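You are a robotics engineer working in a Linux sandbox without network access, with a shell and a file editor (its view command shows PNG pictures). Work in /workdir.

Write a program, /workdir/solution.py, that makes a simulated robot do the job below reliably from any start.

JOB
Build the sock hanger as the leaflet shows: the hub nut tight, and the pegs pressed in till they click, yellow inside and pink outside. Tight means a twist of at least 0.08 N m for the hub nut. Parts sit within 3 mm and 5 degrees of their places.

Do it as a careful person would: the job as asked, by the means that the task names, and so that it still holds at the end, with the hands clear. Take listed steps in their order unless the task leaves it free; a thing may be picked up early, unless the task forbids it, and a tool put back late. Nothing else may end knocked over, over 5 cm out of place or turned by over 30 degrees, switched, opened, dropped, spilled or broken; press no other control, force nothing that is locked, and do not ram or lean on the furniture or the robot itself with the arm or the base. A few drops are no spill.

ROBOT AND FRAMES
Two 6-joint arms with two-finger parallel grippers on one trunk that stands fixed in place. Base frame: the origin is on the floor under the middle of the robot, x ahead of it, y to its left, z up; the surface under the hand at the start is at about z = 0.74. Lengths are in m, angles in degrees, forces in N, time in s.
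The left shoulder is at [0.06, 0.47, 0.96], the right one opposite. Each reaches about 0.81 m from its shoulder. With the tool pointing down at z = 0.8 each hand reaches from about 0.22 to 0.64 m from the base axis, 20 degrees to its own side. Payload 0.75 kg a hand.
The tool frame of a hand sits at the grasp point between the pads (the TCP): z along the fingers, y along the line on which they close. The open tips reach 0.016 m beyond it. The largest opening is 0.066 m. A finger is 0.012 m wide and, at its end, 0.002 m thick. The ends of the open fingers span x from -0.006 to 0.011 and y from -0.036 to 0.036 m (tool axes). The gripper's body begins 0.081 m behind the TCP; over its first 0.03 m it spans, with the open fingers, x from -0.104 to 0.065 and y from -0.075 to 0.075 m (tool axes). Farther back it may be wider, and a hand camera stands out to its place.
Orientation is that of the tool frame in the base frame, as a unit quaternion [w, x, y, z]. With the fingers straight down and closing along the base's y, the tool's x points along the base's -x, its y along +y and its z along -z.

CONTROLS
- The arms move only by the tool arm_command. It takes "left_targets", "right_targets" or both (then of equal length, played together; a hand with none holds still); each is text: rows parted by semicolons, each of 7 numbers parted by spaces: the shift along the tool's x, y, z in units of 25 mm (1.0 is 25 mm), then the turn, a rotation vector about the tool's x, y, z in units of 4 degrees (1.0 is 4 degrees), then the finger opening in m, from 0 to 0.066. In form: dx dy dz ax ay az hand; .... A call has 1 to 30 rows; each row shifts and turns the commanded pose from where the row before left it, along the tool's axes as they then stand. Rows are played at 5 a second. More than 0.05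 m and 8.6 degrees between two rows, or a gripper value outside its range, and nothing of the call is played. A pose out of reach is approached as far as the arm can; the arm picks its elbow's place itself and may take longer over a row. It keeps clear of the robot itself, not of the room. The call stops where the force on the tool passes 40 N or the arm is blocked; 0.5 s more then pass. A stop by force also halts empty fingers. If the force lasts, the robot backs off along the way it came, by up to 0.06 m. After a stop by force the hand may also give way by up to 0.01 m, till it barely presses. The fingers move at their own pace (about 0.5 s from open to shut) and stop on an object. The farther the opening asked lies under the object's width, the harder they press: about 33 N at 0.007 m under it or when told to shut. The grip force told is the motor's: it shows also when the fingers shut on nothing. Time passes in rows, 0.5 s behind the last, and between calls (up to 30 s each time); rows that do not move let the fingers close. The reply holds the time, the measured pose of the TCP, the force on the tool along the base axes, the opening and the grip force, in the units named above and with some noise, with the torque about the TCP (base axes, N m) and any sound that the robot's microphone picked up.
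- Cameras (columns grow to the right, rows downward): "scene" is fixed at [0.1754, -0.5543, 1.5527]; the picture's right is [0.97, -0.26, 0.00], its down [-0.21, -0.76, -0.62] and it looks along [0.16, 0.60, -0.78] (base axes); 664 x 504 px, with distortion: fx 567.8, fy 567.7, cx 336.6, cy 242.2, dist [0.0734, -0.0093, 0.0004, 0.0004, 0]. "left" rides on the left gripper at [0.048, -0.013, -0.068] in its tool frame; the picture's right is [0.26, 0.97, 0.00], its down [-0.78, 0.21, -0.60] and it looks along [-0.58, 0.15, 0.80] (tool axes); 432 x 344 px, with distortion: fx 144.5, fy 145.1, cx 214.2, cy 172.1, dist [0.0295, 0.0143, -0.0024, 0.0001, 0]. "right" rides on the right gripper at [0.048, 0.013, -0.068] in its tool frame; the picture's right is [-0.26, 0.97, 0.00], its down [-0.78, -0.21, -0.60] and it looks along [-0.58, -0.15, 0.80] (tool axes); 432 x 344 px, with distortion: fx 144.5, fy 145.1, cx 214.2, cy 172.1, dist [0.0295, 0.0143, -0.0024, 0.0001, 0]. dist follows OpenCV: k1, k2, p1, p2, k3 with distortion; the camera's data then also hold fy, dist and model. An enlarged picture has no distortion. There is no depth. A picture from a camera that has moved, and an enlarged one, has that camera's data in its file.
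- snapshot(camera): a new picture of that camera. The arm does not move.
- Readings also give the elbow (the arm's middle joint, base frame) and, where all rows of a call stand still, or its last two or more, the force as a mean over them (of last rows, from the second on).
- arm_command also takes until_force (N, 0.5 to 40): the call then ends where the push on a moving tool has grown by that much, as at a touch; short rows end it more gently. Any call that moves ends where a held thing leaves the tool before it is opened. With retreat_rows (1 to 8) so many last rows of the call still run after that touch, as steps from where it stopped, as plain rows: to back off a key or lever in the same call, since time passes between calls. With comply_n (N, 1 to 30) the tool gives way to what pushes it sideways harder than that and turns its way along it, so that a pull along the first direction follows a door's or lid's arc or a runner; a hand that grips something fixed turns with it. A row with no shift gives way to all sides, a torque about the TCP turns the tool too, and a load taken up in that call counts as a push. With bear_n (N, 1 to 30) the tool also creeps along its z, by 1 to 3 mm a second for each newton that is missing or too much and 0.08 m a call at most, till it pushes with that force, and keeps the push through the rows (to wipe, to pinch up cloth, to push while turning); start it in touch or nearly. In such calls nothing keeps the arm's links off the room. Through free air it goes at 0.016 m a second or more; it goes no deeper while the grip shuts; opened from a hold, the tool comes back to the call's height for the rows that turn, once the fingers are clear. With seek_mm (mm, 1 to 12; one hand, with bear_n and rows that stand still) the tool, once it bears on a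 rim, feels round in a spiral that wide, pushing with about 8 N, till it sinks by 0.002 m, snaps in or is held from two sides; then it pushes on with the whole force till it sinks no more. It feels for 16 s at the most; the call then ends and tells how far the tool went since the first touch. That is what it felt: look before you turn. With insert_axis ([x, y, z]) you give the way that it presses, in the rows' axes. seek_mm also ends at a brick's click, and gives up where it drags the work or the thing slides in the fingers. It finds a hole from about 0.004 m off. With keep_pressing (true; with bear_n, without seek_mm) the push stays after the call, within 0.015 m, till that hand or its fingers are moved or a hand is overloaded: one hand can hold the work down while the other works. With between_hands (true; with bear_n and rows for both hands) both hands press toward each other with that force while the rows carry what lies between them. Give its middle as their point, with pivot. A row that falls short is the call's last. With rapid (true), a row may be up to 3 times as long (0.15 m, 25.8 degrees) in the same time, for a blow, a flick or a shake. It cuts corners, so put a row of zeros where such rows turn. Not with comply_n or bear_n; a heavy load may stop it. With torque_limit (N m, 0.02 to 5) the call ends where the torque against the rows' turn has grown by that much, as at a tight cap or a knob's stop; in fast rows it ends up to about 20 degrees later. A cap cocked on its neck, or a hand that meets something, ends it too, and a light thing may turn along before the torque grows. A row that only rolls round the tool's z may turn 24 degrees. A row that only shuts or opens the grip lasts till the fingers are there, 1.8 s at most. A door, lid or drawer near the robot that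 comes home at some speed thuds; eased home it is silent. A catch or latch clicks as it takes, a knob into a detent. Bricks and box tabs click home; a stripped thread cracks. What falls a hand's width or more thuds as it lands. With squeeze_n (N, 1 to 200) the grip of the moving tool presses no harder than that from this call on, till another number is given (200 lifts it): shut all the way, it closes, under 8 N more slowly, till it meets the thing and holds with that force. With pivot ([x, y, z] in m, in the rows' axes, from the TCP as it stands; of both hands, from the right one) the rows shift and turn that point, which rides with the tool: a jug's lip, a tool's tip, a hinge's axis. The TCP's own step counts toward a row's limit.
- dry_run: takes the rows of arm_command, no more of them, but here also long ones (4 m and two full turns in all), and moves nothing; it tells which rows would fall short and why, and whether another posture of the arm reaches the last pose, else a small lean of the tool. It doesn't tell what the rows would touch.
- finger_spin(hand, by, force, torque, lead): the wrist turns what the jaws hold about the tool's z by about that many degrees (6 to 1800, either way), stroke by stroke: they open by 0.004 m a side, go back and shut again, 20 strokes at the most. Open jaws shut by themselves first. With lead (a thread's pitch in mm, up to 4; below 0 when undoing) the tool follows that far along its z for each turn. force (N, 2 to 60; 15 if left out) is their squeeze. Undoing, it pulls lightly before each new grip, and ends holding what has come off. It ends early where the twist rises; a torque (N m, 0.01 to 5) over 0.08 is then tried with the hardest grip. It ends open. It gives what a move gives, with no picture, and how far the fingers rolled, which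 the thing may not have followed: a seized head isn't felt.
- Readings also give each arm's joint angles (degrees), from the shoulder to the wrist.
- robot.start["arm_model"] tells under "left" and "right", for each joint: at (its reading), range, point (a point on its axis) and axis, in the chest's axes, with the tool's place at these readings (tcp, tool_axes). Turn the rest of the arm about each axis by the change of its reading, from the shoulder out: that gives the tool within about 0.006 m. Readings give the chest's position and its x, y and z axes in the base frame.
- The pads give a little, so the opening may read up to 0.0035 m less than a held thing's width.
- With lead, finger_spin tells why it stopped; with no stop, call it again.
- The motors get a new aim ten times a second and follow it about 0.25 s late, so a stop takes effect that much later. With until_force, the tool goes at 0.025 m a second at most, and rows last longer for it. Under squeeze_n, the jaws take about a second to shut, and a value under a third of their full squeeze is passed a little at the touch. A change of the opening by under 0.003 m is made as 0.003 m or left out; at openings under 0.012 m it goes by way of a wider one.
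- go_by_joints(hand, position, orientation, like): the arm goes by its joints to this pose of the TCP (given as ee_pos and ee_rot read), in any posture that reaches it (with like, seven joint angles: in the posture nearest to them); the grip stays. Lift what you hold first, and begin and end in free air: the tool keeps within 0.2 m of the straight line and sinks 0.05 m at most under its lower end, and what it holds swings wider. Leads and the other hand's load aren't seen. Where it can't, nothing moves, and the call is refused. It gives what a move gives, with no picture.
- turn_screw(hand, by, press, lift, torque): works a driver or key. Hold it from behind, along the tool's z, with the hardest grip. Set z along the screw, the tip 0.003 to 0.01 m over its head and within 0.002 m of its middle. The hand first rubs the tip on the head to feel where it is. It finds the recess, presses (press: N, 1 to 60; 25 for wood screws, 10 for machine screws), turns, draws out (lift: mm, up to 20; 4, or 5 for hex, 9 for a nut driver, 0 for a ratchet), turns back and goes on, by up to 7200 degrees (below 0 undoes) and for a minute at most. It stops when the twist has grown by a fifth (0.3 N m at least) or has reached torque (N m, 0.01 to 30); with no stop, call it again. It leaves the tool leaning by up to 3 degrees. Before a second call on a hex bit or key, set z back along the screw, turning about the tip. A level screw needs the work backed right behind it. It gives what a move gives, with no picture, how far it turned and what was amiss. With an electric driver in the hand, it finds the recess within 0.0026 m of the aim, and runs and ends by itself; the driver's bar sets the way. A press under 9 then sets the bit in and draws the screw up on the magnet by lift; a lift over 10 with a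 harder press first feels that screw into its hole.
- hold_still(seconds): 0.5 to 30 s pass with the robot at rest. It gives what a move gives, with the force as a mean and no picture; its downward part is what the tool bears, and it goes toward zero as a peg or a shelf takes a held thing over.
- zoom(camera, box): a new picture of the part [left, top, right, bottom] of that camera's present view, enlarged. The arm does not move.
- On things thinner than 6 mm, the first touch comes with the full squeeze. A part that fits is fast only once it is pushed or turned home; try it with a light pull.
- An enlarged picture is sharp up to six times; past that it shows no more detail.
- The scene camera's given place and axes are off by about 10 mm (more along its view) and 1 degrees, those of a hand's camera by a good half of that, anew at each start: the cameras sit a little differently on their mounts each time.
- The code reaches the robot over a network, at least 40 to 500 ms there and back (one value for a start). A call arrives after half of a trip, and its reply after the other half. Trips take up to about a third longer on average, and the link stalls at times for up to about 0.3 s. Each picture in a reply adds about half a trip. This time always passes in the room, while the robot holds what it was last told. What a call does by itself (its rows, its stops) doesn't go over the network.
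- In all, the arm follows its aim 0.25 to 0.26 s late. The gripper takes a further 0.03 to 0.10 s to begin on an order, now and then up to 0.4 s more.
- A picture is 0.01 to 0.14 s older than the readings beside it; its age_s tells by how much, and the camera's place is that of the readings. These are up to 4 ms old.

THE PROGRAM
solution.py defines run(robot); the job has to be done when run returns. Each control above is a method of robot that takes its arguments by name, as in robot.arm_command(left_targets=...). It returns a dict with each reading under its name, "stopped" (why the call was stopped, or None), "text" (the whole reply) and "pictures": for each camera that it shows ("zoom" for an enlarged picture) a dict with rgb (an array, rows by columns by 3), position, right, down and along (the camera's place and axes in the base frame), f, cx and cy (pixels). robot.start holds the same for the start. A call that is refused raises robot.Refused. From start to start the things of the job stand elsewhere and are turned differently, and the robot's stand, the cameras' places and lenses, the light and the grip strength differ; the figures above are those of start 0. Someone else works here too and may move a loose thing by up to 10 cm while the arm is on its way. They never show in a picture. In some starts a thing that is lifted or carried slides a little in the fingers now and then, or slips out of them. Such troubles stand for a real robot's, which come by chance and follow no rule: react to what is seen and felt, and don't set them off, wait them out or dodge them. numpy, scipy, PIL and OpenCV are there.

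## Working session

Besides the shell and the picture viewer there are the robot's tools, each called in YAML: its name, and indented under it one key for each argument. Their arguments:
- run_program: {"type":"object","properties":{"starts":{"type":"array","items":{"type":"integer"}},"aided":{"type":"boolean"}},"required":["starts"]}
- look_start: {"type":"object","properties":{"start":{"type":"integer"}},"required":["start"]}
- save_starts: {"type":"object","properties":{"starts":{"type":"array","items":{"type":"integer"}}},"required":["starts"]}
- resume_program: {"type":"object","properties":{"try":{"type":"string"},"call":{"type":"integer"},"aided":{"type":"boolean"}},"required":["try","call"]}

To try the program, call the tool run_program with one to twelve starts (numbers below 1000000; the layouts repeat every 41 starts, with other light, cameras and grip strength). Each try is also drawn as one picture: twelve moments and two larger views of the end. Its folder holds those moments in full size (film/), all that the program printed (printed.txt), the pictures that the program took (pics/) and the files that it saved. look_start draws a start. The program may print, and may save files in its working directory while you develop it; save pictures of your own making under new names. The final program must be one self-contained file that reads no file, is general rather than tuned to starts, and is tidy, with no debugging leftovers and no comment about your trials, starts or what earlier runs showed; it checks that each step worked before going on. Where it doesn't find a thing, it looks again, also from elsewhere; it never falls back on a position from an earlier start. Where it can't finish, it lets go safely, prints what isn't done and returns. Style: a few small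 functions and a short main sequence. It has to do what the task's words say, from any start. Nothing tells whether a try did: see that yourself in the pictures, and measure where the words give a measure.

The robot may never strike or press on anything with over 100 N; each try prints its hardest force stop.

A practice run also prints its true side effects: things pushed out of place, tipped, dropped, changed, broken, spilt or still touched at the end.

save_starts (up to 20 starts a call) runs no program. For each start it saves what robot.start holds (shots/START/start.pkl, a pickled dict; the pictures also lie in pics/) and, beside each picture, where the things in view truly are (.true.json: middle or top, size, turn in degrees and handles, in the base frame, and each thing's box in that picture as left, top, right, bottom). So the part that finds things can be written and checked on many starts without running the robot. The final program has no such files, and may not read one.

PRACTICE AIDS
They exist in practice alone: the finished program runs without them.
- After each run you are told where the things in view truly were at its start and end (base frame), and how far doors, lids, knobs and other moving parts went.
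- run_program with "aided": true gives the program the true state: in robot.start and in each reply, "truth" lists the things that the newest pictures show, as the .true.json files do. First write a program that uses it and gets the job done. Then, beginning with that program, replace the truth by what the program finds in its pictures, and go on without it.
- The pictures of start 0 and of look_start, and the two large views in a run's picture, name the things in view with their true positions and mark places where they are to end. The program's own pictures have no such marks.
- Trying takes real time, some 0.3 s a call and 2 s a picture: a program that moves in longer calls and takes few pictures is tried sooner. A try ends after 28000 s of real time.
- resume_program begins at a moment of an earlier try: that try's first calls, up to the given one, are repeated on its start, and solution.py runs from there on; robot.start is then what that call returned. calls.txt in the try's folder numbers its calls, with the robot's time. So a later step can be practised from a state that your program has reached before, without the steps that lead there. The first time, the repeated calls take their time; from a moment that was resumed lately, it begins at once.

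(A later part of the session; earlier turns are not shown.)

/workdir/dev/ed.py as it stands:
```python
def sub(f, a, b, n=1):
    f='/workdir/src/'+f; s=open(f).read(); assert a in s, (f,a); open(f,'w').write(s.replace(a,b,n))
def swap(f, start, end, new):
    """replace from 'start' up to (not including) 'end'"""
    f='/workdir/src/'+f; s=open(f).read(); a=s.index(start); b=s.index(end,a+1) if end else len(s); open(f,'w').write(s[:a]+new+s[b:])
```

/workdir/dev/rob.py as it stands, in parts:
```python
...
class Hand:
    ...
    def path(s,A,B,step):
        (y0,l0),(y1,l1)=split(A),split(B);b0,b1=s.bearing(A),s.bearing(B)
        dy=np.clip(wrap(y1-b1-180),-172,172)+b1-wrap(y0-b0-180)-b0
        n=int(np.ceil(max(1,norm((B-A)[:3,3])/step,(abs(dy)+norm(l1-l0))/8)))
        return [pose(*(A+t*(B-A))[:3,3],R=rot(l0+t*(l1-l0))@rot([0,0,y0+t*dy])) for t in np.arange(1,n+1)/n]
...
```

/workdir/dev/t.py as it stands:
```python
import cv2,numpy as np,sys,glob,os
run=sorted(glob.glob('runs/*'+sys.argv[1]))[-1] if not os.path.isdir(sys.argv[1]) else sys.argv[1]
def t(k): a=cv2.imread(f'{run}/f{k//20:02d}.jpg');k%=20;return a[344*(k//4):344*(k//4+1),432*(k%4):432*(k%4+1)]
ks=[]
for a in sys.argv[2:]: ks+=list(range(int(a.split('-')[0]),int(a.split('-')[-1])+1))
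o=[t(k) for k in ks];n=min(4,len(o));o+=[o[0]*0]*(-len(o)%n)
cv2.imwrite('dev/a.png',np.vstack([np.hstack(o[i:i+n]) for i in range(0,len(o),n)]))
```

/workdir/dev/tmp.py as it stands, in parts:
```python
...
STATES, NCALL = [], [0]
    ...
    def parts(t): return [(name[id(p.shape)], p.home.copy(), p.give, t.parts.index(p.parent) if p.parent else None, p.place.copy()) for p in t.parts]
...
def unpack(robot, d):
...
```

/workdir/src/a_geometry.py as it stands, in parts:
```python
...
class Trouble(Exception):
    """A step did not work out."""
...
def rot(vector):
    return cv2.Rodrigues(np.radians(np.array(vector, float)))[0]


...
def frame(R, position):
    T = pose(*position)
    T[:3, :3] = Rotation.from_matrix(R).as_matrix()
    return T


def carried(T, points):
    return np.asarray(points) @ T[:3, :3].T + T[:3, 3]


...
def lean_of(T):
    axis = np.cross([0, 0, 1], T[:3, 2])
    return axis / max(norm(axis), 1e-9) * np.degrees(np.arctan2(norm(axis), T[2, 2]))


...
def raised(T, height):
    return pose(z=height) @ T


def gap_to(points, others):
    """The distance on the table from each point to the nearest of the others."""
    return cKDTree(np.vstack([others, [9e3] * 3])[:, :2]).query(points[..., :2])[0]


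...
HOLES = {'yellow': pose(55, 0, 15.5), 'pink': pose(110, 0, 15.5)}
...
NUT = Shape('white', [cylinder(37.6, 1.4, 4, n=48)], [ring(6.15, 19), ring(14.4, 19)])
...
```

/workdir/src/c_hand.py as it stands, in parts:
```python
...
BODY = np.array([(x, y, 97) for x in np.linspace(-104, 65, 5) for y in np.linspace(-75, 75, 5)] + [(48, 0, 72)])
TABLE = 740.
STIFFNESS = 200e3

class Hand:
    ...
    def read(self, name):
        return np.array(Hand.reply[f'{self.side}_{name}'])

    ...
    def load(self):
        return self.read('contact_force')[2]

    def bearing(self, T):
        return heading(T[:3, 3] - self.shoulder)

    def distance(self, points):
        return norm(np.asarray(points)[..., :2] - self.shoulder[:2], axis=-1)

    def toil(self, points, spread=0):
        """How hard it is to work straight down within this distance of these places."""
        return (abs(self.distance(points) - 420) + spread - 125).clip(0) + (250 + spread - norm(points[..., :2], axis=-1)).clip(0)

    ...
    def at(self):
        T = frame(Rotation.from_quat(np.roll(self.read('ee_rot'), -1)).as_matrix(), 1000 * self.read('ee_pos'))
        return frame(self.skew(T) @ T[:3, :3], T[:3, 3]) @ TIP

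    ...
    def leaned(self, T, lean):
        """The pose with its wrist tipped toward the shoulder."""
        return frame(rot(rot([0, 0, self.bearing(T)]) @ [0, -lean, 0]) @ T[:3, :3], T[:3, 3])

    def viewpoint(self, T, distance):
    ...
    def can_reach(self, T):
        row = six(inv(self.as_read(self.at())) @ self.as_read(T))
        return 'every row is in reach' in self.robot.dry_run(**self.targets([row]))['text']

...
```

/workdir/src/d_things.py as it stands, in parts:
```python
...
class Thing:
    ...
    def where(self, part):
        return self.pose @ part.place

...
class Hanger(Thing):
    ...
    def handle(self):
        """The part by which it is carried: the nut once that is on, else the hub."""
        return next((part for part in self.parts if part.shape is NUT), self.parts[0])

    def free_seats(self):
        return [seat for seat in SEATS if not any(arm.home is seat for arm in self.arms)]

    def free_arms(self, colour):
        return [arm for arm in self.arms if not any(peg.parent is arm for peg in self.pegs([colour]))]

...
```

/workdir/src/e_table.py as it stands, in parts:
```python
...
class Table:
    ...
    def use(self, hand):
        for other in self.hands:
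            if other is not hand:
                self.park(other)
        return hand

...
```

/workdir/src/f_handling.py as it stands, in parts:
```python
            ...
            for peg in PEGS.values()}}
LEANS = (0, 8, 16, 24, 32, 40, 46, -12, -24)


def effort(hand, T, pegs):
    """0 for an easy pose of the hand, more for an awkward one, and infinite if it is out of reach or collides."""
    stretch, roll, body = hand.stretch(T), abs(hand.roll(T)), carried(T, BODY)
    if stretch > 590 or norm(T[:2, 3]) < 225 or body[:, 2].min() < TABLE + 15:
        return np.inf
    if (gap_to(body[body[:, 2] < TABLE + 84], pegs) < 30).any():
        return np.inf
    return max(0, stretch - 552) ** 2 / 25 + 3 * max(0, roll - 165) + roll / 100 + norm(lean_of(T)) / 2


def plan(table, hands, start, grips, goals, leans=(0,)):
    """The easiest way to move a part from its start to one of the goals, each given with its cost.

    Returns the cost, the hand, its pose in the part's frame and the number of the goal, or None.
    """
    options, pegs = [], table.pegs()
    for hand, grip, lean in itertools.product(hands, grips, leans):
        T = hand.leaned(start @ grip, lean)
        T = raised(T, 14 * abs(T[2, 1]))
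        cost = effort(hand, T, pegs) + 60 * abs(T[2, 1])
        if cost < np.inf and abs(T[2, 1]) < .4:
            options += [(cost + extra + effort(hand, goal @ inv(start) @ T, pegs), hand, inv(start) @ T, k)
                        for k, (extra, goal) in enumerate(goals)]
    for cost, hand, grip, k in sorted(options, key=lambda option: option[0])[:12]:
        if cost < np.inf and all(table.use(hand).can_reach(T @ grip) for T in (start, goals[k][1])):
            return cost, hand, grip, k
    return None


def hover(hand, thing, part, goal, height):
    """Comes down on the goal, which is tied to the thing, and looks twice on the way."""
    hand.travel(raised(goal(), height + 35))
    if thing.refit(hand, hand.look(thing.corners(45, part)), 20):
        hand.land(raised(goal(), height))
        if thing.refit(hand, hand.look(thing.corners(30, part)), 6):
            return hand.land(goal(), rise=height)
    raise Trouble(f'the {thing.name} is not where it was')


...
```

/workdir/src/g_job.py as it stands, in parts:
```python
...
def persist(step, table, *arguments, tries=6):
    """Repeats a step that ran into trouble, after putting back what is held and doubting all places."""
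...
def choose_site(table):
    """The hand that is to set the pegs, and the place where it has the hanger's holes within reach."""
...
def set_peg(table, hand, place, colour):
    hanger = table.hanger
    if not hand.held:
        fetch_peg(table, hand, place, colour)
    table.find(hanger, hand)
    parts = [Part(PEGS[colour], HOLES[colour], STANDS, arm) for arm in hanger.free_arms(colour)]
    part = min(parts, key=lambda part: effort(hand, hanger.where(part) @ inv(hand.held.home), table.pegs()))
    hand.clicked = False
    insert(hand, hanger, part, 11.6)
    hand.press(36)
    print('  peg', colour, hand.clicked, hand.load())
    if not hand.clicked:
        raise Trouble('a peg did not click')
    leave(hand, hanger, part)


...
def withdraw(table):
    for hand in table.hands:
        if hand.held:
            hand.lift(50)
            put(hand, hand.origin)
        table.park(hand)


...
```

resume_program:
  try: "030_start16"
  call: 3

```text
start 16: the program ran to its end; ended at 27 s after 47 calls; force stops 0; side effects: none; picture: runs/032_start16/film.png
truly, at the start (base frame, m): hanger hub middle [0.494, 0.154, 0.755], turned -13.0 degrees; hanger arm middle [0.23, 0.358, 0.748], turned -106.0 degrees; hanger arm middle [0.309, 0.311, 0.748], turned -85.0 degrees; hanger arm middle [0.432, 0.396, 0.748], turned 10.0 degrees; hanger arm middle [0.513, 0.315, 0.748], turned -26.0 degrees; hanger arm middle [0.6, 0.45, 0.748], turned -16.0 degrees; hanger arm middle [0.321, 0.147, 0.748], turned -113.0 degrees; yellow hanger peg middle [0.4, -0.175, 0.783], turned 28.0 degrees; pink hanger peg middle [0.443, -0.256, 0.783], turned 28.0 degrees; yellow hanger peg middle [0.312, -0.222, 0.783], turned 28.0 degrees; pink hanger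 peg middle [0.355, -0.303, 0.783], turned 28.0 degrees; yellow hanger peg middle [0.333, -0.263, 0.783], turned 28.0 degrees; pink hanger peg middle [0.334, -0.158, 0.783], turned 28.0 degrees; yellow hanger peg middle [0.378, -0.239, 0.783], turned 28.0 degrees; pink hanger peg middle [0.399, -0.28, 0.783], turned 28.0 degrees; yellow hanger peg middle [0.29, -0.181, 0.783], turned 28.0 degrees
truly, at the end (base frame, m): hanger hub middle [0.494, 0.154, 0.755], turned -13.0 degrees; hanger arm middle [0.23, 0.358, 0.748], turned -106.0 degrees; hanger arm middle [0.309, 0.311, 0.748], turned -85.0 degrees; hanger arm middle [0.432, 0.396, 0.748], turned 10.0 degrees; hanger arm middle [0.513, 0.315, 0.748], turned -26.0 degrees; hanger arm middle [0.6, 0.45, 0.748], turned -16.0 degrees; hanger arm middle [0.321, 0.147, 0.748], turned -113.0 degrees; yellow hanger peg middle [0.4, -0.175, 0.783], turned 28.0 degrees; pink hanger peg middle [0.443, -0.256, 0.783], turned 28.0 degrees; yellow hanger peg middle [0.312, -0.222, 0.783], turned 28.0 degrees; pink hanger peg middle [0.355, -0.303, 0.783], turned 28.0 degrees; yellow hanger peg middle [0.333, -0.263, 0.783], turned 28.0 degrees; pink hanger peg middle [0.334, -0.158, 0.783], turned 28.0 degrees; yellow hanger peg middle [0.378, -0.239, 0.783], turned 28.0 degrees; pink hanger peg middle [0.399, -0.28, 0.783], turned 28.0 degrees; yellow hanger peg middle [0.29, -0.181, 0.783], turned 28.0 degrees
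10 200 0 every row is in reach
10 200 170 left hand would fall short: row 1 (row 1: the arm would meet the robot's body; short by 0.053 m and 24.0 degrees; no clear posture reaches the last pose from here; it doe
10 220 -77 every row is in reach
10 220 0 every row is in reach
10 220 170 left hand would fall short: row 1 (row 1: the arm would meet the robot's body; short by 0.022 m and 11.0 degrees; no clear posture reaches the last pose from here; it doe
10 240 -77 every row is in reach
10 240 0 every row is in reach
10 240 170 every row is in reach
10 270 -77 every row is in reach
10 270 0 every row is in reach
10 270 170 every row is in reach
cpu 0 frames 0 pictures 0
```

```bash
cd /workdir; cut -c1-260 $(ls -d runs/* | tail -1)/log.txt | grep -v "every row"
```

```text
 t 6.8 at [338.4 196.7 963.1] yaw -179.9 [-0.5 -0.2] F [ 1.1 -1.   2.2] M [ 3.  6. -1.] gap 61.9
-28 170 -77 left hand would fall short: row 1 (row 1: the arm would meet the robot's body; short by 0.05 m and 16.0 degrees; no clear posture reaches the last pose from here; it does
-28 170 0 left hand would fall short: row 1 (row 1: the arm would meet the robot's body; short by 0.026 m and 2.0 degrees; no clear posture reaches the last pose from here; it does
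-28 170 170 left hand would fall short: row 1 (row 1: the arm would meet the robot's body; short by 0.059 m and 26.0 degrees; no clear posture reaches the last pose from here; it doe
-28 200 -77 left hand would fall short: row 1 (row 1: the arm would meet the robot's body; short by 0.006 m and 2.0 degrees; no clear posture reaches the last pose from here; it does
-28 200 170 left hand would fall short: row 1 (row 1: the arm would meet the robot's body; short by 0.026 m and 12.0 degrees; no clear posture reaches the last pose from here; it doe
-28 220 170 left hand would fall short: row 1 (row 1: the arm would meet the robot's body; short by 0.01 m and 5.0 degrees; no clear posture reaches the last pose from here; it does 
-60 170 -77 left hand would fall short: row 1 (row 1: the arm would meet the robot's body; short by 0.113 m and 48.0 degrees; no clear posture reaches the last pose from here)
-60 170 0 left hand would fall short: row 1 (row 1: the arm would meet the robot's body; short by 0.104 m and 19.0 degrees; no clear posture reaches the last pose from here)
-60 170 170 left hand would fall short: row 1 (row 1: the arm would meet the robot's body; short by 0.114 m and 39.0 degrees; no clear posture reaches the last pose from here)
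-60 200 -77 left hand would fall short: row 1 (row 1: the arm would meet the robot's body; short by 0.096 m and 43.0 degrees; no clear posture reaches the last pose from here)
-60 200 0 left hand would fall short: row 1 (row 1: the arm would meet the robot's body; short by 0.087 m and 18.0 degrees; no clear posture reaches the last pose from here)
-60 200 170 left hand would fall short: row 1 (row 1: the arm would meet the robot's body; short by 0.096 m and 35.0 degrees; no clear posture reaches the last pose from here)
-60 220 -77 left hand would fall short: row 1 (row 1: the arm would meet the robot's body; short by 0.085 m and 40.0 degrees; no clear posture reaches the last pose from here)
-60 220 0 left hand would fall short: row 1 (row 1: the arm would meet the robot's body; short by 0.077 m and 17.0 degrees; no clear posture reaches the last pose from here)
-60 220 170 left hand would fall short: row 1 (row 1: the arm would meet the robot's body; short by 0.086 m and 32.0 degrees; no clear posture reaches the last pose from here)
-60 240 -77 left hand would fall short: row 1 (row 1: the arm would meet the robot's body; short by 0.075 m and 36.0 degrees; no clear posture reaches the last pose from here)
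-60 240 0 left hand would fall short: row 1 (row 1: the arm would meet the robot's body; short by 0.067 m and 15.0 degrees; no clear posture reaches the last pose from here)
-60 240 170 left hand would fall short: row 1 (row 1: the arm would meet the robot's body; short by 0.075 m and 29.0 degrees; no clear posture reaches the last pose from here)
-60 270 -77 left hand would fall short: row 1 (row 1: the arm would meet the robot's body; short by 0.061 m and 31.0 degrees; no clear posture reaches the last pose from here)
-60 270 0 left hand would fall short: row 1 (row 1: the arm would meet the robot's body; short by 0.052 m and 12.0 degrees; no clear posture reaches the last pose from here)
-60 270 170 left hand would fall short: row 1 (row 1: the arm would meet the robot's body; short by 0.059 m and 24.0 degrees; no clear posture reaches the last pose from here)
10 170 -77 left hand would fall short: row 1 (row 1: the arm would meet the robot's body; short by 0.034 m and 6.0 degrees; no clear posture reaches the last pose from here; it does
10 170 170 left hand would fall short: row 1 (row 1: the arm would meet the robot's body; short by 0.081 m and 37.0 degrees; no clear posture reaches the last pose from here; it doe
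10 200 170 left hand would fall short: row 1 (row 1: the arm would meet the robot's body; short by 0.053 m and 24.0 degrees; no clear posture reaches the last pose from here; it doe
10 220 170 left hand would fall short: row 1 (row 1: the arm would meet the robot's body; short by 0.022 m and 11.0 degrees; no clear posture reaches the last pose from here; it doe
cpu 0 frames 0 pictures 0
```

```bash
cd /workdir && python - <<'EOF'
exec(open('/workdir/dev/ed.py').read())
sub('c_hand.py', "(250 + spread - norm(points[..., :2], axis=-1)).clip(0)", "(STAND + spread - points[..., 0]).clip(0)")
sub('c_hand.py', "TABLE = 740.\n", "TABLE, STAND = 740., 245.\n")
sub('c_hand.py', '''        """The pose with its wrist tipped toward the shoulder."""
        return frame(rot(rot([0, 0, self.bearing(T)]) @ [0, -lean, 0]) @ T[:3, :3], T[:3, 3])
''', '''        """The pose with its wrist tipped toward the shoulder or, for a negative lean, away from the robot's stand."""
        return frame(rot(rot([0, 0, self.bearing(T) * (lean > 0)]) @ [0, -lean, 0]) @ T[:3, :3], T[:3, 3])
''')
sub('f_handling.py', "-12, -24)", "-10, -20, -30)")
swap('f_handling.py', 'def effort', 'def hover', '''def effort(hand, T, pegs):
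    """0 for an easy pose of the hand, more for an awkward one, and infinite if it is out of reach or collides."""
    stretch, body = hand.stretch(T), carried(T, BODY)
    if stretch > 590 or body[:, 2].min() < TABLE + 15 or (gap_to(body[body[:, 2] < TABLE + 84], pegs) < 30).any():
        return np.inf
    roll, cramped = abs(hand.roll(T)), max(0, STAND - carried(T, [0, 0, 70])[0], 240 - hand.distance(T[:3, 3]))
    return max(0, stretch - 552) ** 2 / 25 + 3 * max(0, roll - 165) + roll / 100 + 2 * cramped + norm(lean_of(T)) / 2


def plan(table, hands, start, grips, goals, leans=(0,)):
    """The easiest way to move a part from its start to one of the goals, each given with its cost.

    Returns the cost, the hand, its pose in the part's frame and the number of the goal, or None.
    """
    options, pegs = [], table.pegs()
    for hand, grip, lean in itertools.product(hands, grips, leans):
        T = hand.leaned(start @ grip, lean)
        T = raised(T, 14 * abs(T[2, 1]))
        cost, grip = effort(hand, T, pegs) + 60 * abs(T[2, 1]), inv(start) @ T
        if cost < np.inf and abs(T[2, 1]) < .4:
            costs = np.array([cost + extra + effort(hand, goal @ grip, pegs) for extra, goal in goals])
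            options.append((costs.min(), hand, grip, costs))
    for cost, hand, grip, costs in sorted(options, key=lambda option: option[0])[:20]:
        if cost < np.inf and table.use(hand).can_reach(start @ grip):
            for k in costs.argsort()[:3]:
                if costs[k] < np.inf and hand.can_reach(goals[k][1] @ grip):
                    return costs[k], hand, grip, k
    return None


''')
sub('g_job.py', '''    part = min(parts, key=lambda part: effort(hand, hanger.where(part) @ inv(hand.held.home), table.pegs()))
''', '''    choice = plan(table, [hand], hand.at() @ hand.held.home, [inv(hand.held.home)], [(0, hanger.where(part)) for part in parts])
    if not choice:
        raise Trouble(f'no hole for the {colour} peg is within reach')
    part = parts[choice[3]]
''')
EOF
cat > dev/res.py <<'EOF'
#!/usr/bin/env python
"""res.py RUN CALL [experiment file]: builds a solution that goes on from the state saved at that call"""
import sys, glob, pickle, base64, zlib, os
run=sorted(glob.glob(f'/workdir/runs/{sys.argv[1]}*'))[-1]
S=pickle.load(open(run+'/states.pkl','rb')); name,call,d,a=[s for s in S if s[1]==int(sys.argv[2])][0]
code=f'''
import pickle, base64, zlib
SAVED = pickle.loads(zlib.decompress(base64.b64decode({base64.b64encode(zlib.compress(pickle.dumps((name,d,a))))!r})))
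NCALL[0] = {call}
'''
code+=open(sys.argv[3]).read() if len(sys.argv)>3 else '''
def run(robot):
    name, d, a = SAVED; table = unpack(robot, d); hanger = table.hanger
    try:
        while hanger.free_seats(): persist(seat_arm, table)
        if hanger.handle.shape is not NUT: persist(start_nut, table)
        if name in ('seat_arm', 'start_nut', 'tighten_nut'): persist(tighten_nut, table)
        hand, place = (getattr(table, a[0]), a[1]) if a else choose_site(table)
        for colour in HOLES:
            while hanger.free_arms(colour): persist(set_peg, table, hand, place, colour)
        persist(align_arms, table)
    except Trouble as trouble: print(f'Not finished: {trouble}.')
    withdraw(table)
'''
open('/workdir/dev/tmp.py','w').write(open('/workdir/dev/log.py').read()+code); os.system('cd /workdir && ./build.sh dev/tmp.py'); print(os.path.basename(run), name, call)
EOF
python dev/res.py 030 258; sed -n 256,261p runs/030_start16/calls.txt
```

```text
030_start16 seat_arm 258
256 407.1 s arm_command
257 408.5 s hold_still
258 409.0 s zoom
259 413.0 s arm_command
260 414.6 s hold_still
261 415.0 s zoom
```

resume_program:
  try: "030_start16"
  call: 258
  aided: true

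```text
start 16: the program crashed; ended at 2940 s after 1547 calls; force stops 0; side effects: none; picture: runs/033_start16/film.png
truly, at the start (base frame, m): hanger hub middle [0.494, 0.154, 0.755], turned -13.0 degrees; hanger arm middle [0.23, 0.358, 0.748], turned -106.0 degrees; hanger arm middle [0.309, 0.311, 0.748], turned -85.0 degrees; hanger arm middle [0.432, 0.396, 0.748], turned 10.0 degrees; hanger arm middle [0.513, 0.315, 0.748], turned -26.0 degrees; hanger arm middle [0.6, 0.45, 0.748], turned -16.0 degrees; hanger arm middle [0.321, 0.147, 0.748], turned -113.0 degrees; yellow hanger peg middle [0.4, -0.175, 0.783], turned 28.0 degrees; pink hanger peg middle [0.443, -0.256, 0.783], turned 28.0 degrees; yellow hanger peg middle [0.312, -0.222, 0.783], turned 28.0 degrees; pink hanger peg middle [0.355, -0.303, 0.783], turned 28.0 degrees; yellow hanger peg middle [0.333, -0.263, 0.783], turned 28.0 degrees; pink hanger peg middle [0.334, -0.158, 0.783], turned 28.0 degrees; yellow hanger peg middle [0.378, -0.239, 0.783], turned 28.0 degrees; pink hanger peg middle [0.399, -0.28, 0.783], turned 28.0 degrees; yellow hanger peg middle [0.29, -0.181, 0.783], turned 28.0 degrees
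truly, at the end (base frame, m): hanger hub middle [0.279, 0.076, 0.755], turned 92.0 degrees; hanger arm middle [0.254, 0.118, 0.748], turned 150.0 degrees; hanger arm middle [0.404, 0.05, 0.748], turned -15.0 degrees; hanger arm middle [0.39, 0.13, 0.748], turned 44.0 degrees; hanger arm middle [0.334, -0.006, 0.748], turned -83.0 degrees; hanger arm middle [0.317, 0.16, 0.748], turned 99.0 degrees; hanger arm middle [0.257, 0.033, 0.748], turned -147.0 degrees; yellow hanger peg middle [0.317, 0.16, 0.783], turned 98.0 degrees; pink hanger peg middle [0.459, -0.27, 0.783], turned 29.0 degrees; yellow hanger peg middle [0.39, 0.13, 0.783], turned 43.0 degrees; pink hanger peg middle [0.37, -0.315, 0.783], turned 24.0 degrees; pink hanger peg middle [0.207, 0.145, 0.784], turned 150.0 degrees; yellow hanger peg middle [0.334, -0.006, 0.783], turned -84.0 degrees; pink hanger peg middle [0.415, -0.292, 0.783], turned 28.0 degrees; yellow hanger peg middle [0.404, 0.05, 0.783], turned -16.0 degrees; pink hanger peg middle [0.21, 0.003, 0.783], turned -149.0 degrees
no hole for the yellow peg is within reach; trying again
no hole for the yellow peg is within reach; trying again
a part does not go into its seat; trying again
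the peg board is not to be seen; trying again
the hanger is not where it was; trying again
the hanger is not where it was; trying again
cpu 154 frames 347 pictures 287

Traceback (most recent call last):
  File "solution.py", line 1353, in run
    try: _run(robot)
         ~~~~^^^^^^^
  File "solution.py", line 1290, in run
    while hanger.free_arms(colour): persist(set_peg, table, hand, place, colour)
                                    ~~~~~~~^^^^^^^^^^^^^^^^^^^^^^^^^^^^^^^^^^^^^
  File "solution.py", line 973, in persist
    return step(table, *arguments)
  File "solution.py", line 1245, in g
    return f(table, *a)
  File "solution.py", line 1161, in set_peg
    fetch_peg(table, hand, place, colour)
    ~~~~~~~~~^^^^^^^^^^^^^^^^^^^^^^^^^^^^
  File "solution.py", line 1139, in fetch_peg
    table.find(board, hand)
    ~~~~~~~~~~^^^^^^^^^^^^^
  File "solution.py", line 797, in find
    if thing.pose is not None and self.inspect(thing, thing.pose, hand):
                                  ~~~~~~~~~~~~^^^^^^^^^^^^^^^^^^^^^^^^^
  File "solution.py", line 1266, in _i
    r = _ins(self, thing, place, hand)
  File "solution.py", line 787, in inspect
    found = thing.search(hand)
  File "solution.py", line 577, in search
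    picture = hand.look(self.corners(120))
                        ~~~~~~~~~~~~^^^^^
  File "solution.py", line 555, in corners
    points = np.vstack([carried(self.where(p), p.shape.corners) for p in ([part] if part else self.parts)])
ValueError: need at least one array to concatenate
```

```bash
cd /workdir; cut -c1-170 $(ls -d runs/* | tail -1)/log.txt | grep -v "^  compare"
```

```text
== seat_arm call 260 t409
 inspect hub f3 t419 [459.  203.2] True q0.85 left [461.2 205.6 740.5] -96 [ 1.6 -0.4 -0.3]
 inspect arm f5 t440 [233.4 377.7] True q0.89 left [234.3 360.2 740.2] -105 
  take f7 t474 left arm [244.9 412.2 739.6] q0.93 gap 10.9 lean 20 [-1.2  0.1  0.9]
  put f7 t493 [393.6 307.4 740.2] -167
 inspect arm f9 t500 [340. 295.] True q0.98 left [344.5 297.5 740.7] -168 
  take f11 t528 left arm [395.4 304.4 738.1] q0.85 gap 10.9 lean 0 [-0.3  0.8  0.5]
  leave f20 t560 q0.81 part 0.81 [-0.   0.   0.  -0.  -0.  -0.3]
== seat_arm call 364 t560
 inspect arm f22 t583 [397.7 386.2] True q0.91 left [431.7 396.1 738.1] 11 
  take f24 t606 left arm [377.7 385.  740. ] q0.83 gap 10.9 lean 0 [ 0.7  0.5 -0.1]
  leave f33 t640 q0.72 part 0.64 [-0.  -0.  -0.   0.   0.  -0.6]
== seat_arm call 415 t640
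 inspect arm f37 t669 [553.3 450.8] True q0.85 left [598.9 450.  737.9] -14 
  take f39 t694 left arm [547.3 463.8 739.5] q0.84 gap 10.9 lean 0 [-0.2 -0.9 -0.2]
  put f39 t712 [395.4 431.3 737.9] -7
 inspect arm f41 t718 [450. 425.] True q0.85 left [454.8 425.1 738.1] -6 
  take f43 t741 left arm [401.8 431.  739.2] q0.82 gap 10.9 lean 0 [ 0.9 -1.4  0.2]
  leave f52 t775 q0.78 part 0.82 [ 0.  -0.   0.   0.  -0.  -0.4]
== start_nut call 502 t775
 inspect nut f54 t785 [310.6  12.4] True q0.67 left [306.3  14.2 737.1] 0 
  take f56 t807 left nut [306.8  10.7 738.6] q0.61 gap 29.0 lean 0 [-0.6 -1.4 -0.7]
  leave f65 t843 q0.83 part 0.96 [ 0.   0.  10.1 -0.  -0.  -0. ]
== tighten_nut call 543 t843
 inspect hub f70 t892 [457.6 203.1] True q0.81 left [463.9 203.1 739.7] -96 [ 5.8 -0.9  4.7 -1.8  3.9  0. ]
  stroke True -149 8.5 9.3 0.08 -2
 inspect hub f75 t939 [463.5 198.9] True q0.82 left [468.6 199.9 739.6] -98 [ 9.8 -1.3  9.7 -3.6  7.2 -0.3]
  stroke True -150 7.0 7.6 0.1 0
 inspect hub f80 t985 [467.7 195.9] True q0.82 left [472.6 196.  739.6] -100 [13.4 -1.4 13.7 -5.3 11.7 -0. ]
  stroke True -150 5.4 6.1 0.09 -1
 inspect hub f85 t1031 [472.7 191.7] True q0.81 left [476.6 192.6 739.8] -101 [13.5 -1.9 13.9 -7.  13.2  0. ]
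  stroke True -150 4.8 4.7 0.1 0
 inspect hub f90 t1077 [476.9 188.3] True q0.82 left [481.3 189.7 739.3] -102 [13.4 -2.9 13.6 -8.7 13.1  0.3]
  stroke True -150 3.2 2.8 0.11 0
 inspect hub f95 t1123 [481.3 185.4] True q0.82 left [485.1 185.5 739.8] -104 [ 13.6  -2.9  13.9 -10.3  13.3   0.3]
  stroke True -150 1.9 1.2 0.11 -1
   >> 1148.7 ['stopped in row 16 (left hand): the torque grew by the amount asked; the commanded pose is now the measured one']
 inspect hub f100 t1166 [485.4 181.4] True q0.86 left [491.  179.2 739. ] -118 [7.7 7.4 7.8 2.8 8.3 8.9]
  stroke False -83 0.4 -1.0 -0.06 -13
  choose_site f100 t1166 right [325.  80.]
== set_peg call 684 t1166
 inspect peg board f102 t1178 [ 352.  -182.6] True q0.91 right [ 357.6 -179.8  739.1] 32 
  take f104 t1209 left hub [490.8 176.1 754.9] q0.78 gap 29.7 lean 0 [-0.9  0.5 -2.3]
  put f104 t1225 [325.   80.  753.6] 65
 inspect hub f107 t1239 [325.  80.] True q0.85 right [331.5  84.7 735.5] -54 [7.3 7.4 7.6 2.5 8.5 8.6]
  take f109 t1269 right peg board [ 343.1 -262.2  756.7] q0.71 gap 10.9 lean 0 [1.1 1.5 0.1]
   >> 1298.7 ['heard: snap']
  peg yellow True 18.8
  leave f118 t1312 q0.81 part 0.91 [-0.1 -0.  -0.  -0.  -0.1  0. ]
== set_peg call 770 t1312
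  take f120 t1353 left hub [324.5  75.3 755.1] q0.82 gap 29.0 lean 0 [ 0.6 -0.7 -0.1]
  put f120 t1370 [325.   80.  750.7] -175
 inspect hub f123 t1385 [325.  80.] True q0.87 right [332.1  85.1 734.7] 66 [ 9.8 10.5  7.2  3.3  6.6  7.6]
  take f125 t1413 right peg board [ 325.  -225.3  756.2] q0.68 gap 10.9 lean 0 [-0.6 -0.   0.3]
   >> 1443.0 ['heard: snap']
  peg yellow True 14.8
  leave f134 t1456 q0.80 part 0.74 [ 0.   0.   0.  -0.1  0.   0.3]
== set_peg call 867 t1456
  take f136 t1497 left hub [326.   76.8 755.5] q0.81 gap 29.0 lean 0 [-0.2 -0.8  0.2]
  put f136 t1512 [325.   80.  745.5] -115
 inspect hub f139 t1526 [325.  80.] True q0.86 right [332.8  83.3 735.1] 126 [ 7.2 11.2  4.7  7.8  5.3 10.6]
  take f141 t1555 right peg board [ 304.8 -186.7  755.3] q0.69 gap 10.9 lean 0 [-0.9  1.3 -1. ]
   >> 1581.7 ['heard: snap']
  peg yellow True 15.6
  leave f148 t1594 q0.74 part 0.86 [-0.   0.2 -0.   0.   0.   0.2]
== set_peg call 962 t1594
  take f150 t1634 left hub [326.1  73.6 755.4] q0.77 gap 29.0 lean 0 [-0.2 -0.1 -0.2]
  put f150 t1648 [325.   80.  745.9] -55
 inspect hub f153 t1663 [325.  80.] True q0.85 right [332.6  82.6 734.8] -174 [ 4.2  7.4  5.4  7.4  9.4 13.5]
  take f155 t1692 right peg board [ 394.8 -242.7  755.6] q0.77 gap 10.9 lean 0 [-1.3  0.4 -1. ]
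   >> 1722.2 ['heard: snap']
  peg yellow True 14.2
  leave f164 t1734 q0.64 part 0.84 [ 0.  -0.4 -0.   0.1  0.  -0.5]
== set_peg call 1056 t1734
  take f166 t1775 left hub [325.7  71.6 755.3] q0.78 gap 29.0 lean 0 [-0.5 -0.4  0.7]
  put f166 t1787 [325.   80.  744.8] -55
 inspect hub f169 t1802 [325.  80.] True q0.86 right [334.7  82.9 735.3] -175 [ 2.9  4.5 10.9  5.4 14.  13.8]
  take f171 t1831 right peg board [ 373.2 -204.5  755.5] q0.78 gap 10.9 lean 0 [-1.6  0.5 -0.3]
no hole for the yellow peg is within reach; trying again
== set_peg call 1127 t1836
 inspect hub f174 t1845 [334.7  82.9] True q0.88 right [335.1  82.3 735. ] -175 [ 2.9  4.4 10.9  5.4 14.  13.7]
   >> 1875.4 ['heard: snap']
  peg yellow True 20.3
  leave f181 t1889 q0.66 part 0.77 [-0.   0.2 -0.   0.2  0.   0.2]
== set_peg call 1159 t1889
 inspect peg board f183 t1900 [ 359.5 -186. ] True q0.78 right [ 361.5 -185.4  736.5] 34 
  take f185 t1934 left hub [328.5  74.  755.3] q0.77 gap 29.0 lean 0 [ 0.1  0.9 -0.2]
  put f185 t1949 [325.   80.  744.5] 65
 inspect hub f188 t1964 [325.  80.] True q0.80 right [335.6  83.3 736.7] -54 [ 5.5  1.  11.9 -0.5 12.6  9.9]
  take f190 t1992 right peg board [ 416.2 -181.7  755.5] q0.83 gap 10.9 lean 0 [1.4 0.3 0.3]
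no hole for the yellow peg is within reach; trying again
== set_peg call 1218 t1997
 inspect hub f193 t2006 [335.6  83.3] True q0.84 right [336.1  83.2 736.5] -54 [ 5.5  1.   7.8 -0.5 12.7 10. ]
   >> 2034.0 ['heard: snap']
  peg yellow True 12.8
  leave f200 t2046 q0.68 part 0.76 [-0.  -0.3 -0.   0.1 -0.  -0.9]
== set_peg call 1247 t2046
 inspect peg board f204 t2064 [ 362.2 -192.2] False q0.56 
 inspect peg board f209 t2111 [ 425. -175.] True q0.71 right [ 364.2 -186.4  738.4] 34 
  take f211 t2139 right peg board [ 352.4 -167.3  751.8] q0.60 gap 10.9 lean 0 [ 0.1 -1.1  0.4]
a part does not go into its seat; trying again
== set_peg call 1364 t2233
 inspect hub f230 t2246 [321.   76.6] True q0.89 right [335.7  82.7 735.9] -52 [ 5.5 -0.3  6.9 -0.4  9.1  8.8]
   >> 2274.7 ['heard: snap']
  peg pink True 13.7
  leave f237 t2288 q0.60 part 0.70 [-0.  -0.8 -0.  -0.  -0.  -0.6]
== set_peg call 1396 t2288
 inspect peg board f239 t2298 [ 365.5 -186.2] False q0.52 
 inspect peg board f244 t2345 [415. -75.] False q0.55 
 inspect peg board f250 t2364 [ 432.5 -190. ] False q0.52 
 inspect peg board f255 t2377 [ 465. -250.] False q0.58 
 inspect peg board f260 t2389 [420. 160.] False q0.58 
 inspect peg board f267 t2444 [ 435. -215.] False q0.45 
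 inspect peg board f272 t2457 [425. 160.] False q0.56 
 inspect peg board f277 t2468 [330. 175.] False q0.50 
 inspect peg board f282 t2484 [ 430.  -287.5] False q0.57 
 inspect peg board f284 t2522 [360.  -5.] False q0.41 
 inspect peg board f288 t2533 [ 430. -175.] False q0.59 
 inspect peg board f292 t2547 [430.  70.] False q0.36 
 inspect peg board f298 t2566 [280.  20.] False q0.39 
the peg board is not to be seen; trying again
== set_peg call 1583 t2566
 inspect hub f301 t2577 [327.2  80.9] True q0.77 right [335.5  81.  735.3] -52 [ 3.2  0.6  6.8 -1.4  8.2  7.9]
 inspect peg board f303 t2585 [ 365.5 -186.2] True q0.88 right [ 367.5 -186.6  738.9] 33 
  take f305 t2625 left hub [326.8  73.7 755.1] q0.80 gap 29.0 lean 0 [-0.3  0.7 -0.1]
  put f305 t2639 [325.   80.  749.5] 5
 inspect hub f308 t2655 [325.  80.] True q0.81 right [334.3  86.3 736. ] -115 [ 0.8  0.9  8.1 -1.3  8.9  8. ]
  take f310 t2684 right peg board [ 442.8 -225.5  756.1] q0.77 gap 10.9 lean 0 [-1.5  0.3 -1.3]
   >> 2713.3 ['heard: snap']
  peg pink True 18.6
  leave f317 t2725 q0.69 part 0.87 [ 0.  -0.1 -0.  -0.   0.1 -0.4]
== set_peg call 1689 t2725
  take f319 t2759 left hub [327.7  76.4 755.1] q0.78 gap 29.0 lean 0 [ 0.6 -0.   0.4]
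  put f319 t2771 [325.   80.  754.9] -55
 inspect hub f322 t2788 [325.  80.] True q0.82 right [333.3  86.5 737.4] -176 [ 4.6  2.5 11.3 -0.4 12.5  7. ]
  take f324 t2816 right peg board [ 402.8 -146.2  752.6] q0.54 gap 10.9 lean 0 [-0.6 -0.1 -0.2]
the hanger is not where it was; trying again
== set_peg call 1751 t2838
 inspect hub f331 t2850 [328.3  80.8] True q0.87 right [334.3  85.7 735.5] -176 [ 4.9  2.8 11.8 -0.3 12.5  7.2]
the hanger is not where it was; trying again
== set_peg call 1770 t2875
 inspect hub f338 t2887 [331.7  77.4] True q0.87 right [333.8  85.3 734.8] -176 [ 5.   2.8 11.9 -0.1 12.5  7.4]
   >> 2920.9 ['heard: snap']
  peg pink True 19.9
  leave f347 t2934 q0.75 part 0.82 [-0.  -0.6  0.   0.  -0.  -0.5]
== set_peg call 1804 t2934
cpu 154 frames 347 pictures 287
```

```bash
cd /workdir; python dev/t.py runs/033_start16 100-101 107-108 181-182 188-189 200-203 207-210 237-238 301-302
```

```text
(no output)
```

View /workdir/dev/a.png

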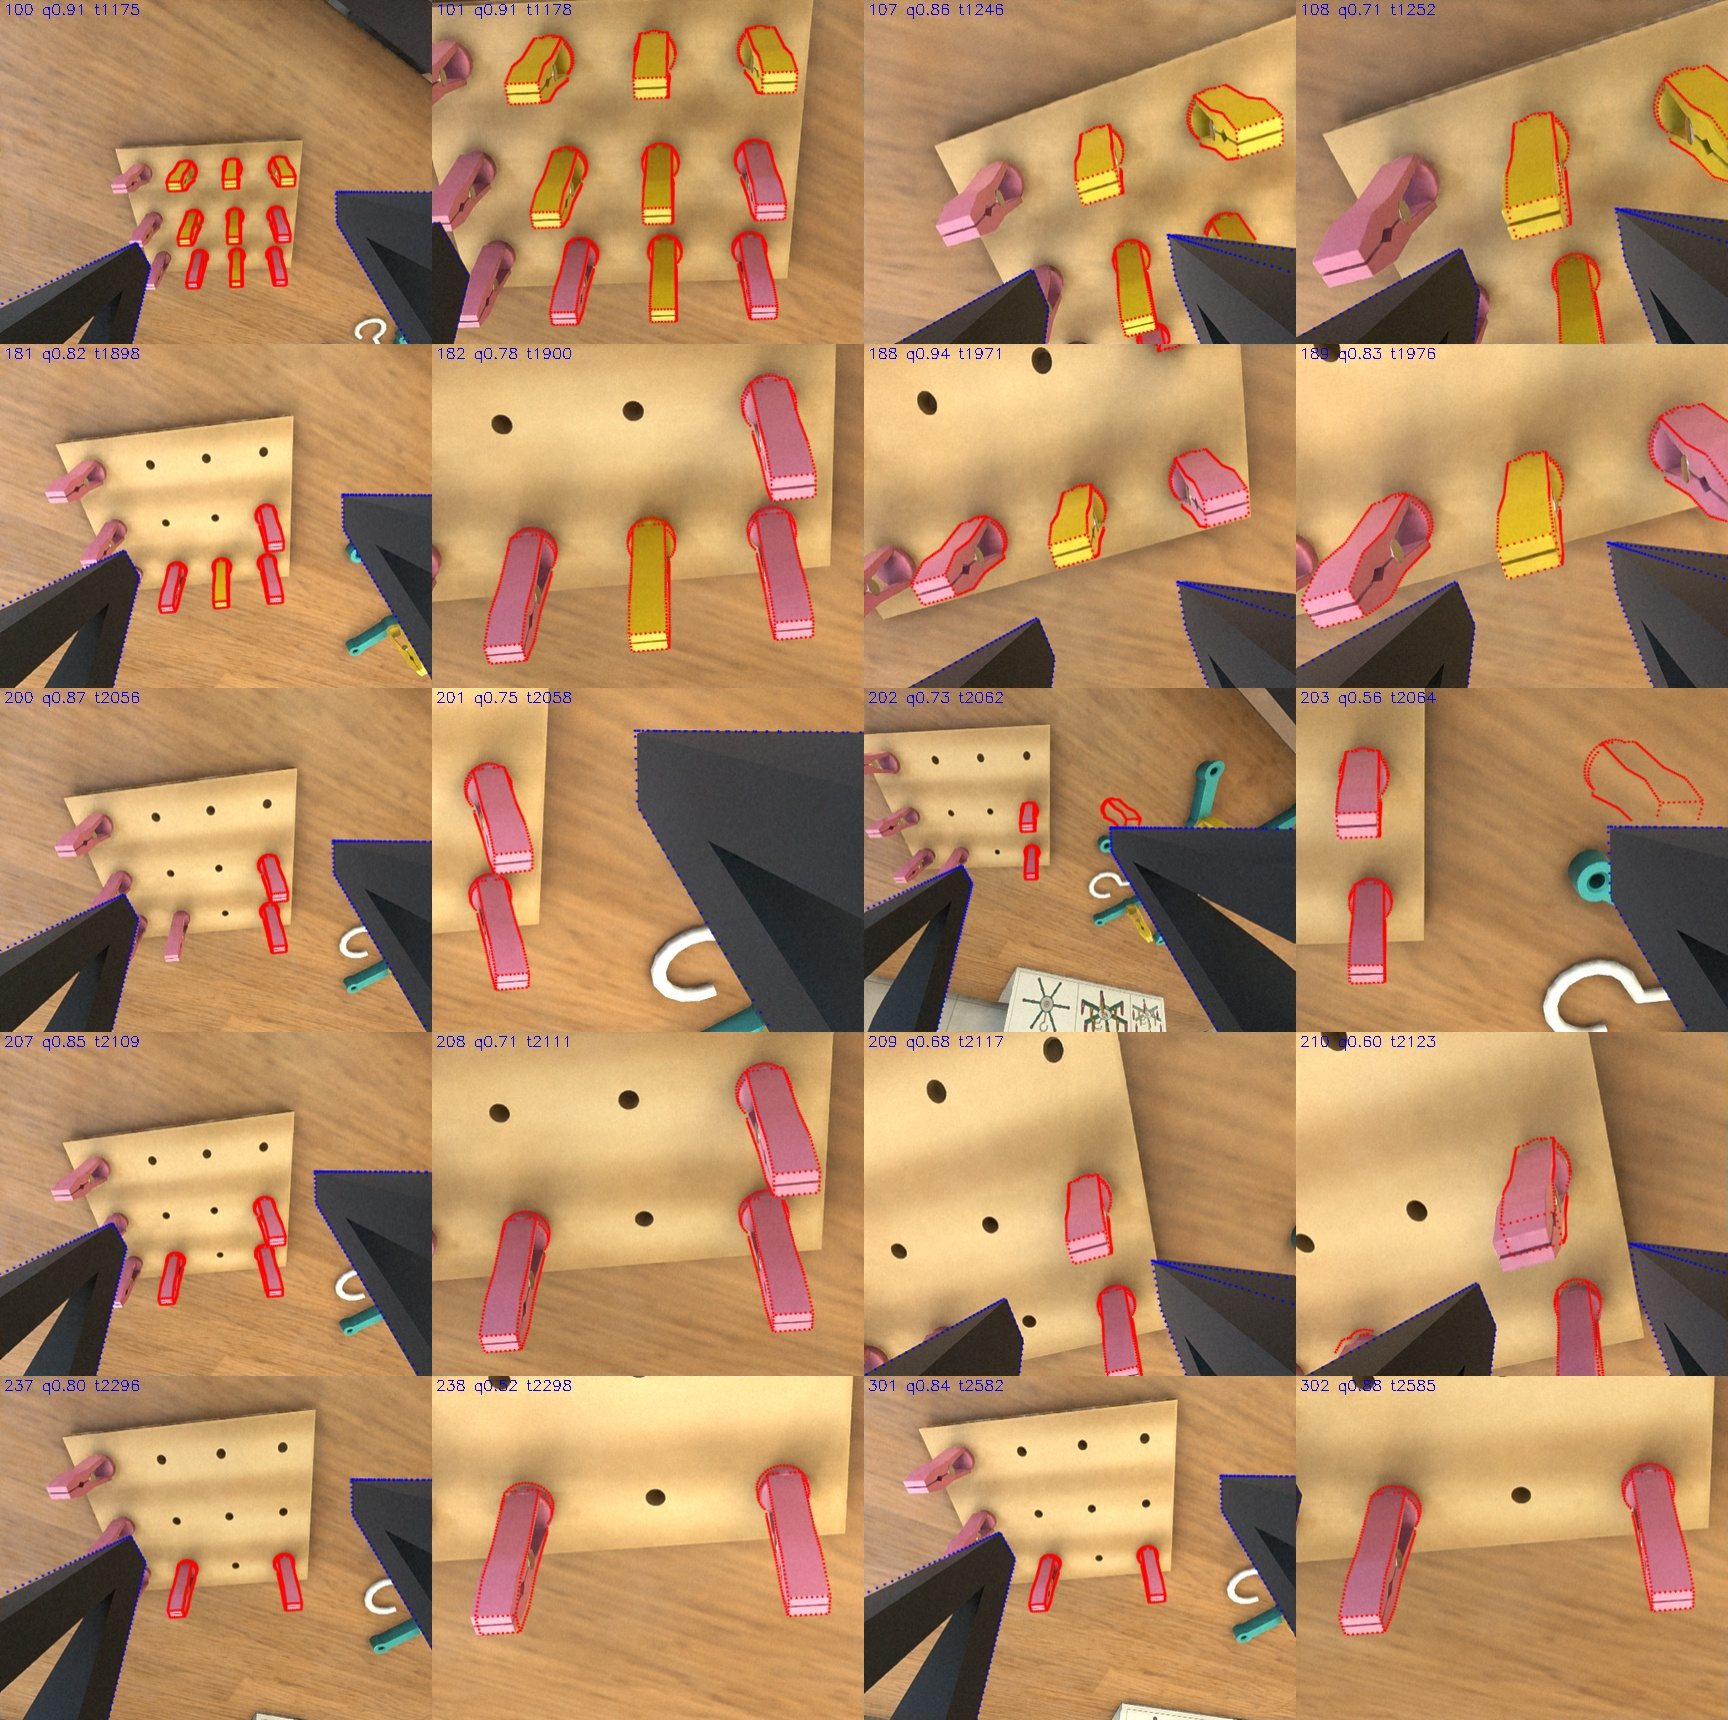

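```bash
cd /workdir; awk '/take f211/,/leave f237/' runs/033_start16/log.txt | cut -c1-150; awk '/take f324/,/leave f347/' runs/033_start16/log.txt | cut -c1-150; python dev/t.py runs/033_start16 211-218 324-327 331-334 116-117 162-163
```

```text
  take f211 t2139 right peg board [ 352.4 -167.3  751.8] q0.60 gap 10.9 lean 0 [ 0.1 -1.1  0.4]
  compare f213 t2146 [-3.5 16.6 66.5] q0.59 0.61 F2 [ 0.6 -3.   0.4]
  compare f215 t2154 [-2.  -3.7 27.6] q0.92 0.69 F1 [1.3 2.  0.3]
  compare f217 t2160 [-2.6 -0.5  8.8] q0.81 0.69 F4 [0.8 3.  1.1]
  compare f219 t2172 [-1.9  2.3 24.1] q0.92 0.64 F2 [ 1.3  3.3 -0.7]
  compare f221 t2184 [-6.8  6.4 24.2] q0.92 0.58 F2 [ 1.3  3.1 -0.7]
  compare f223 t2197 [-8.1  3.4 24.4] q0.92 0.61 F2 [ 1.3  3.3 -0.7]
  compare f225 t2209 [-7.8  4.6 24.7] q0.91 0.62 F2 [ 1.2  3.3 -0.7]
  compare f227 t2222 [-5.8  4.5 24.5] q0.92 0.61 F2 [ 1.2  3.3 -0.7]
a part does not go into its seat; trying again
== set_peg call 1364 t2233
 inspect hub f230 t2246 [321.   76.6] True q0.89 right [335.7  82.7 735.9] -52 [ 5.5 -0.3  6.9 -0.4  9.1  8.8]
  compare f232 t2255 [-8.   3.3 68.1] q0.95 0.60 F2 [ 1.4  2.9 -0.7]
  compare f234 t2262 [-1.7  1.4 23.3] q0.90 0.58 F2 [ 1.   4.2 -0.3]
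  compare f236 t2267 [-1.2 -0.4  7.7] q0.92 0.57 F5 [ 0.8  4.1 -0.2]
   >> 2274.7 ['heard: snap']
  peg pink True 13.7
  leave f237 t2288 q0.60 part 0.70 [-0.  -0.8 -0.  -0.  -0.  -0.6]
  take f324 t2816 right peg board [ 402.8 -146.2  752.6] q0.54 gap 10.9 lean 0 [-0.6 -0.1 -0.2]
  compare f326 t2822 [-6.8  9.4 75.8] q0.91 0.56 F2 [-2.1  1.   1. ]
the hanger is not where it was; trying again
== set_peg call 1751 t2838
 inspect hub f331 t2850 [328.3  80.8] True q0.87 right [334.3  85.7 735.5] -176 [ 4.9  2.8 11.8 -0.3 12.5  7.2]
  compare f333 t2859 [-14.7  -2.2  65.8] q0.87 0.66 F3 [-1.9  0.4  0.4]
the hanger is not where it was; trying again
== set_peg call 1770 t2875
 inspect hub f338 t2887 [331.7  77.4] True q0.87 right [333.8  85.3 734.8] -176 [ 5.   2.8 11.9 -0.1 12.5  7.4]
  compare f340 t2896 [-11.9   0.4  63.3] q0.85 0.68 F2 [-1.7 -0.2  0.1]
  compare f342 t2902 [-0.5  3.  24.9] q0.77 0.62 F1 [-2.   0.6 -0. ]
  compare f344 t2908 [ 0.6  0.9 10.1] q0.77 0.79 F1 [-2.1  1.2  0.2]
  compare f346 t2913 [ 0.3 -0.7  7.1] q0.71 0.77 F7 [-2.5  2.7  1.3]
   >> 2920.9 ['heard: snap']
  peg pink True 19.9
  leave f347 t2934 q0.75 part 0.82 [-0.  -0.6  0.   0.  -0.  -0.5]
```

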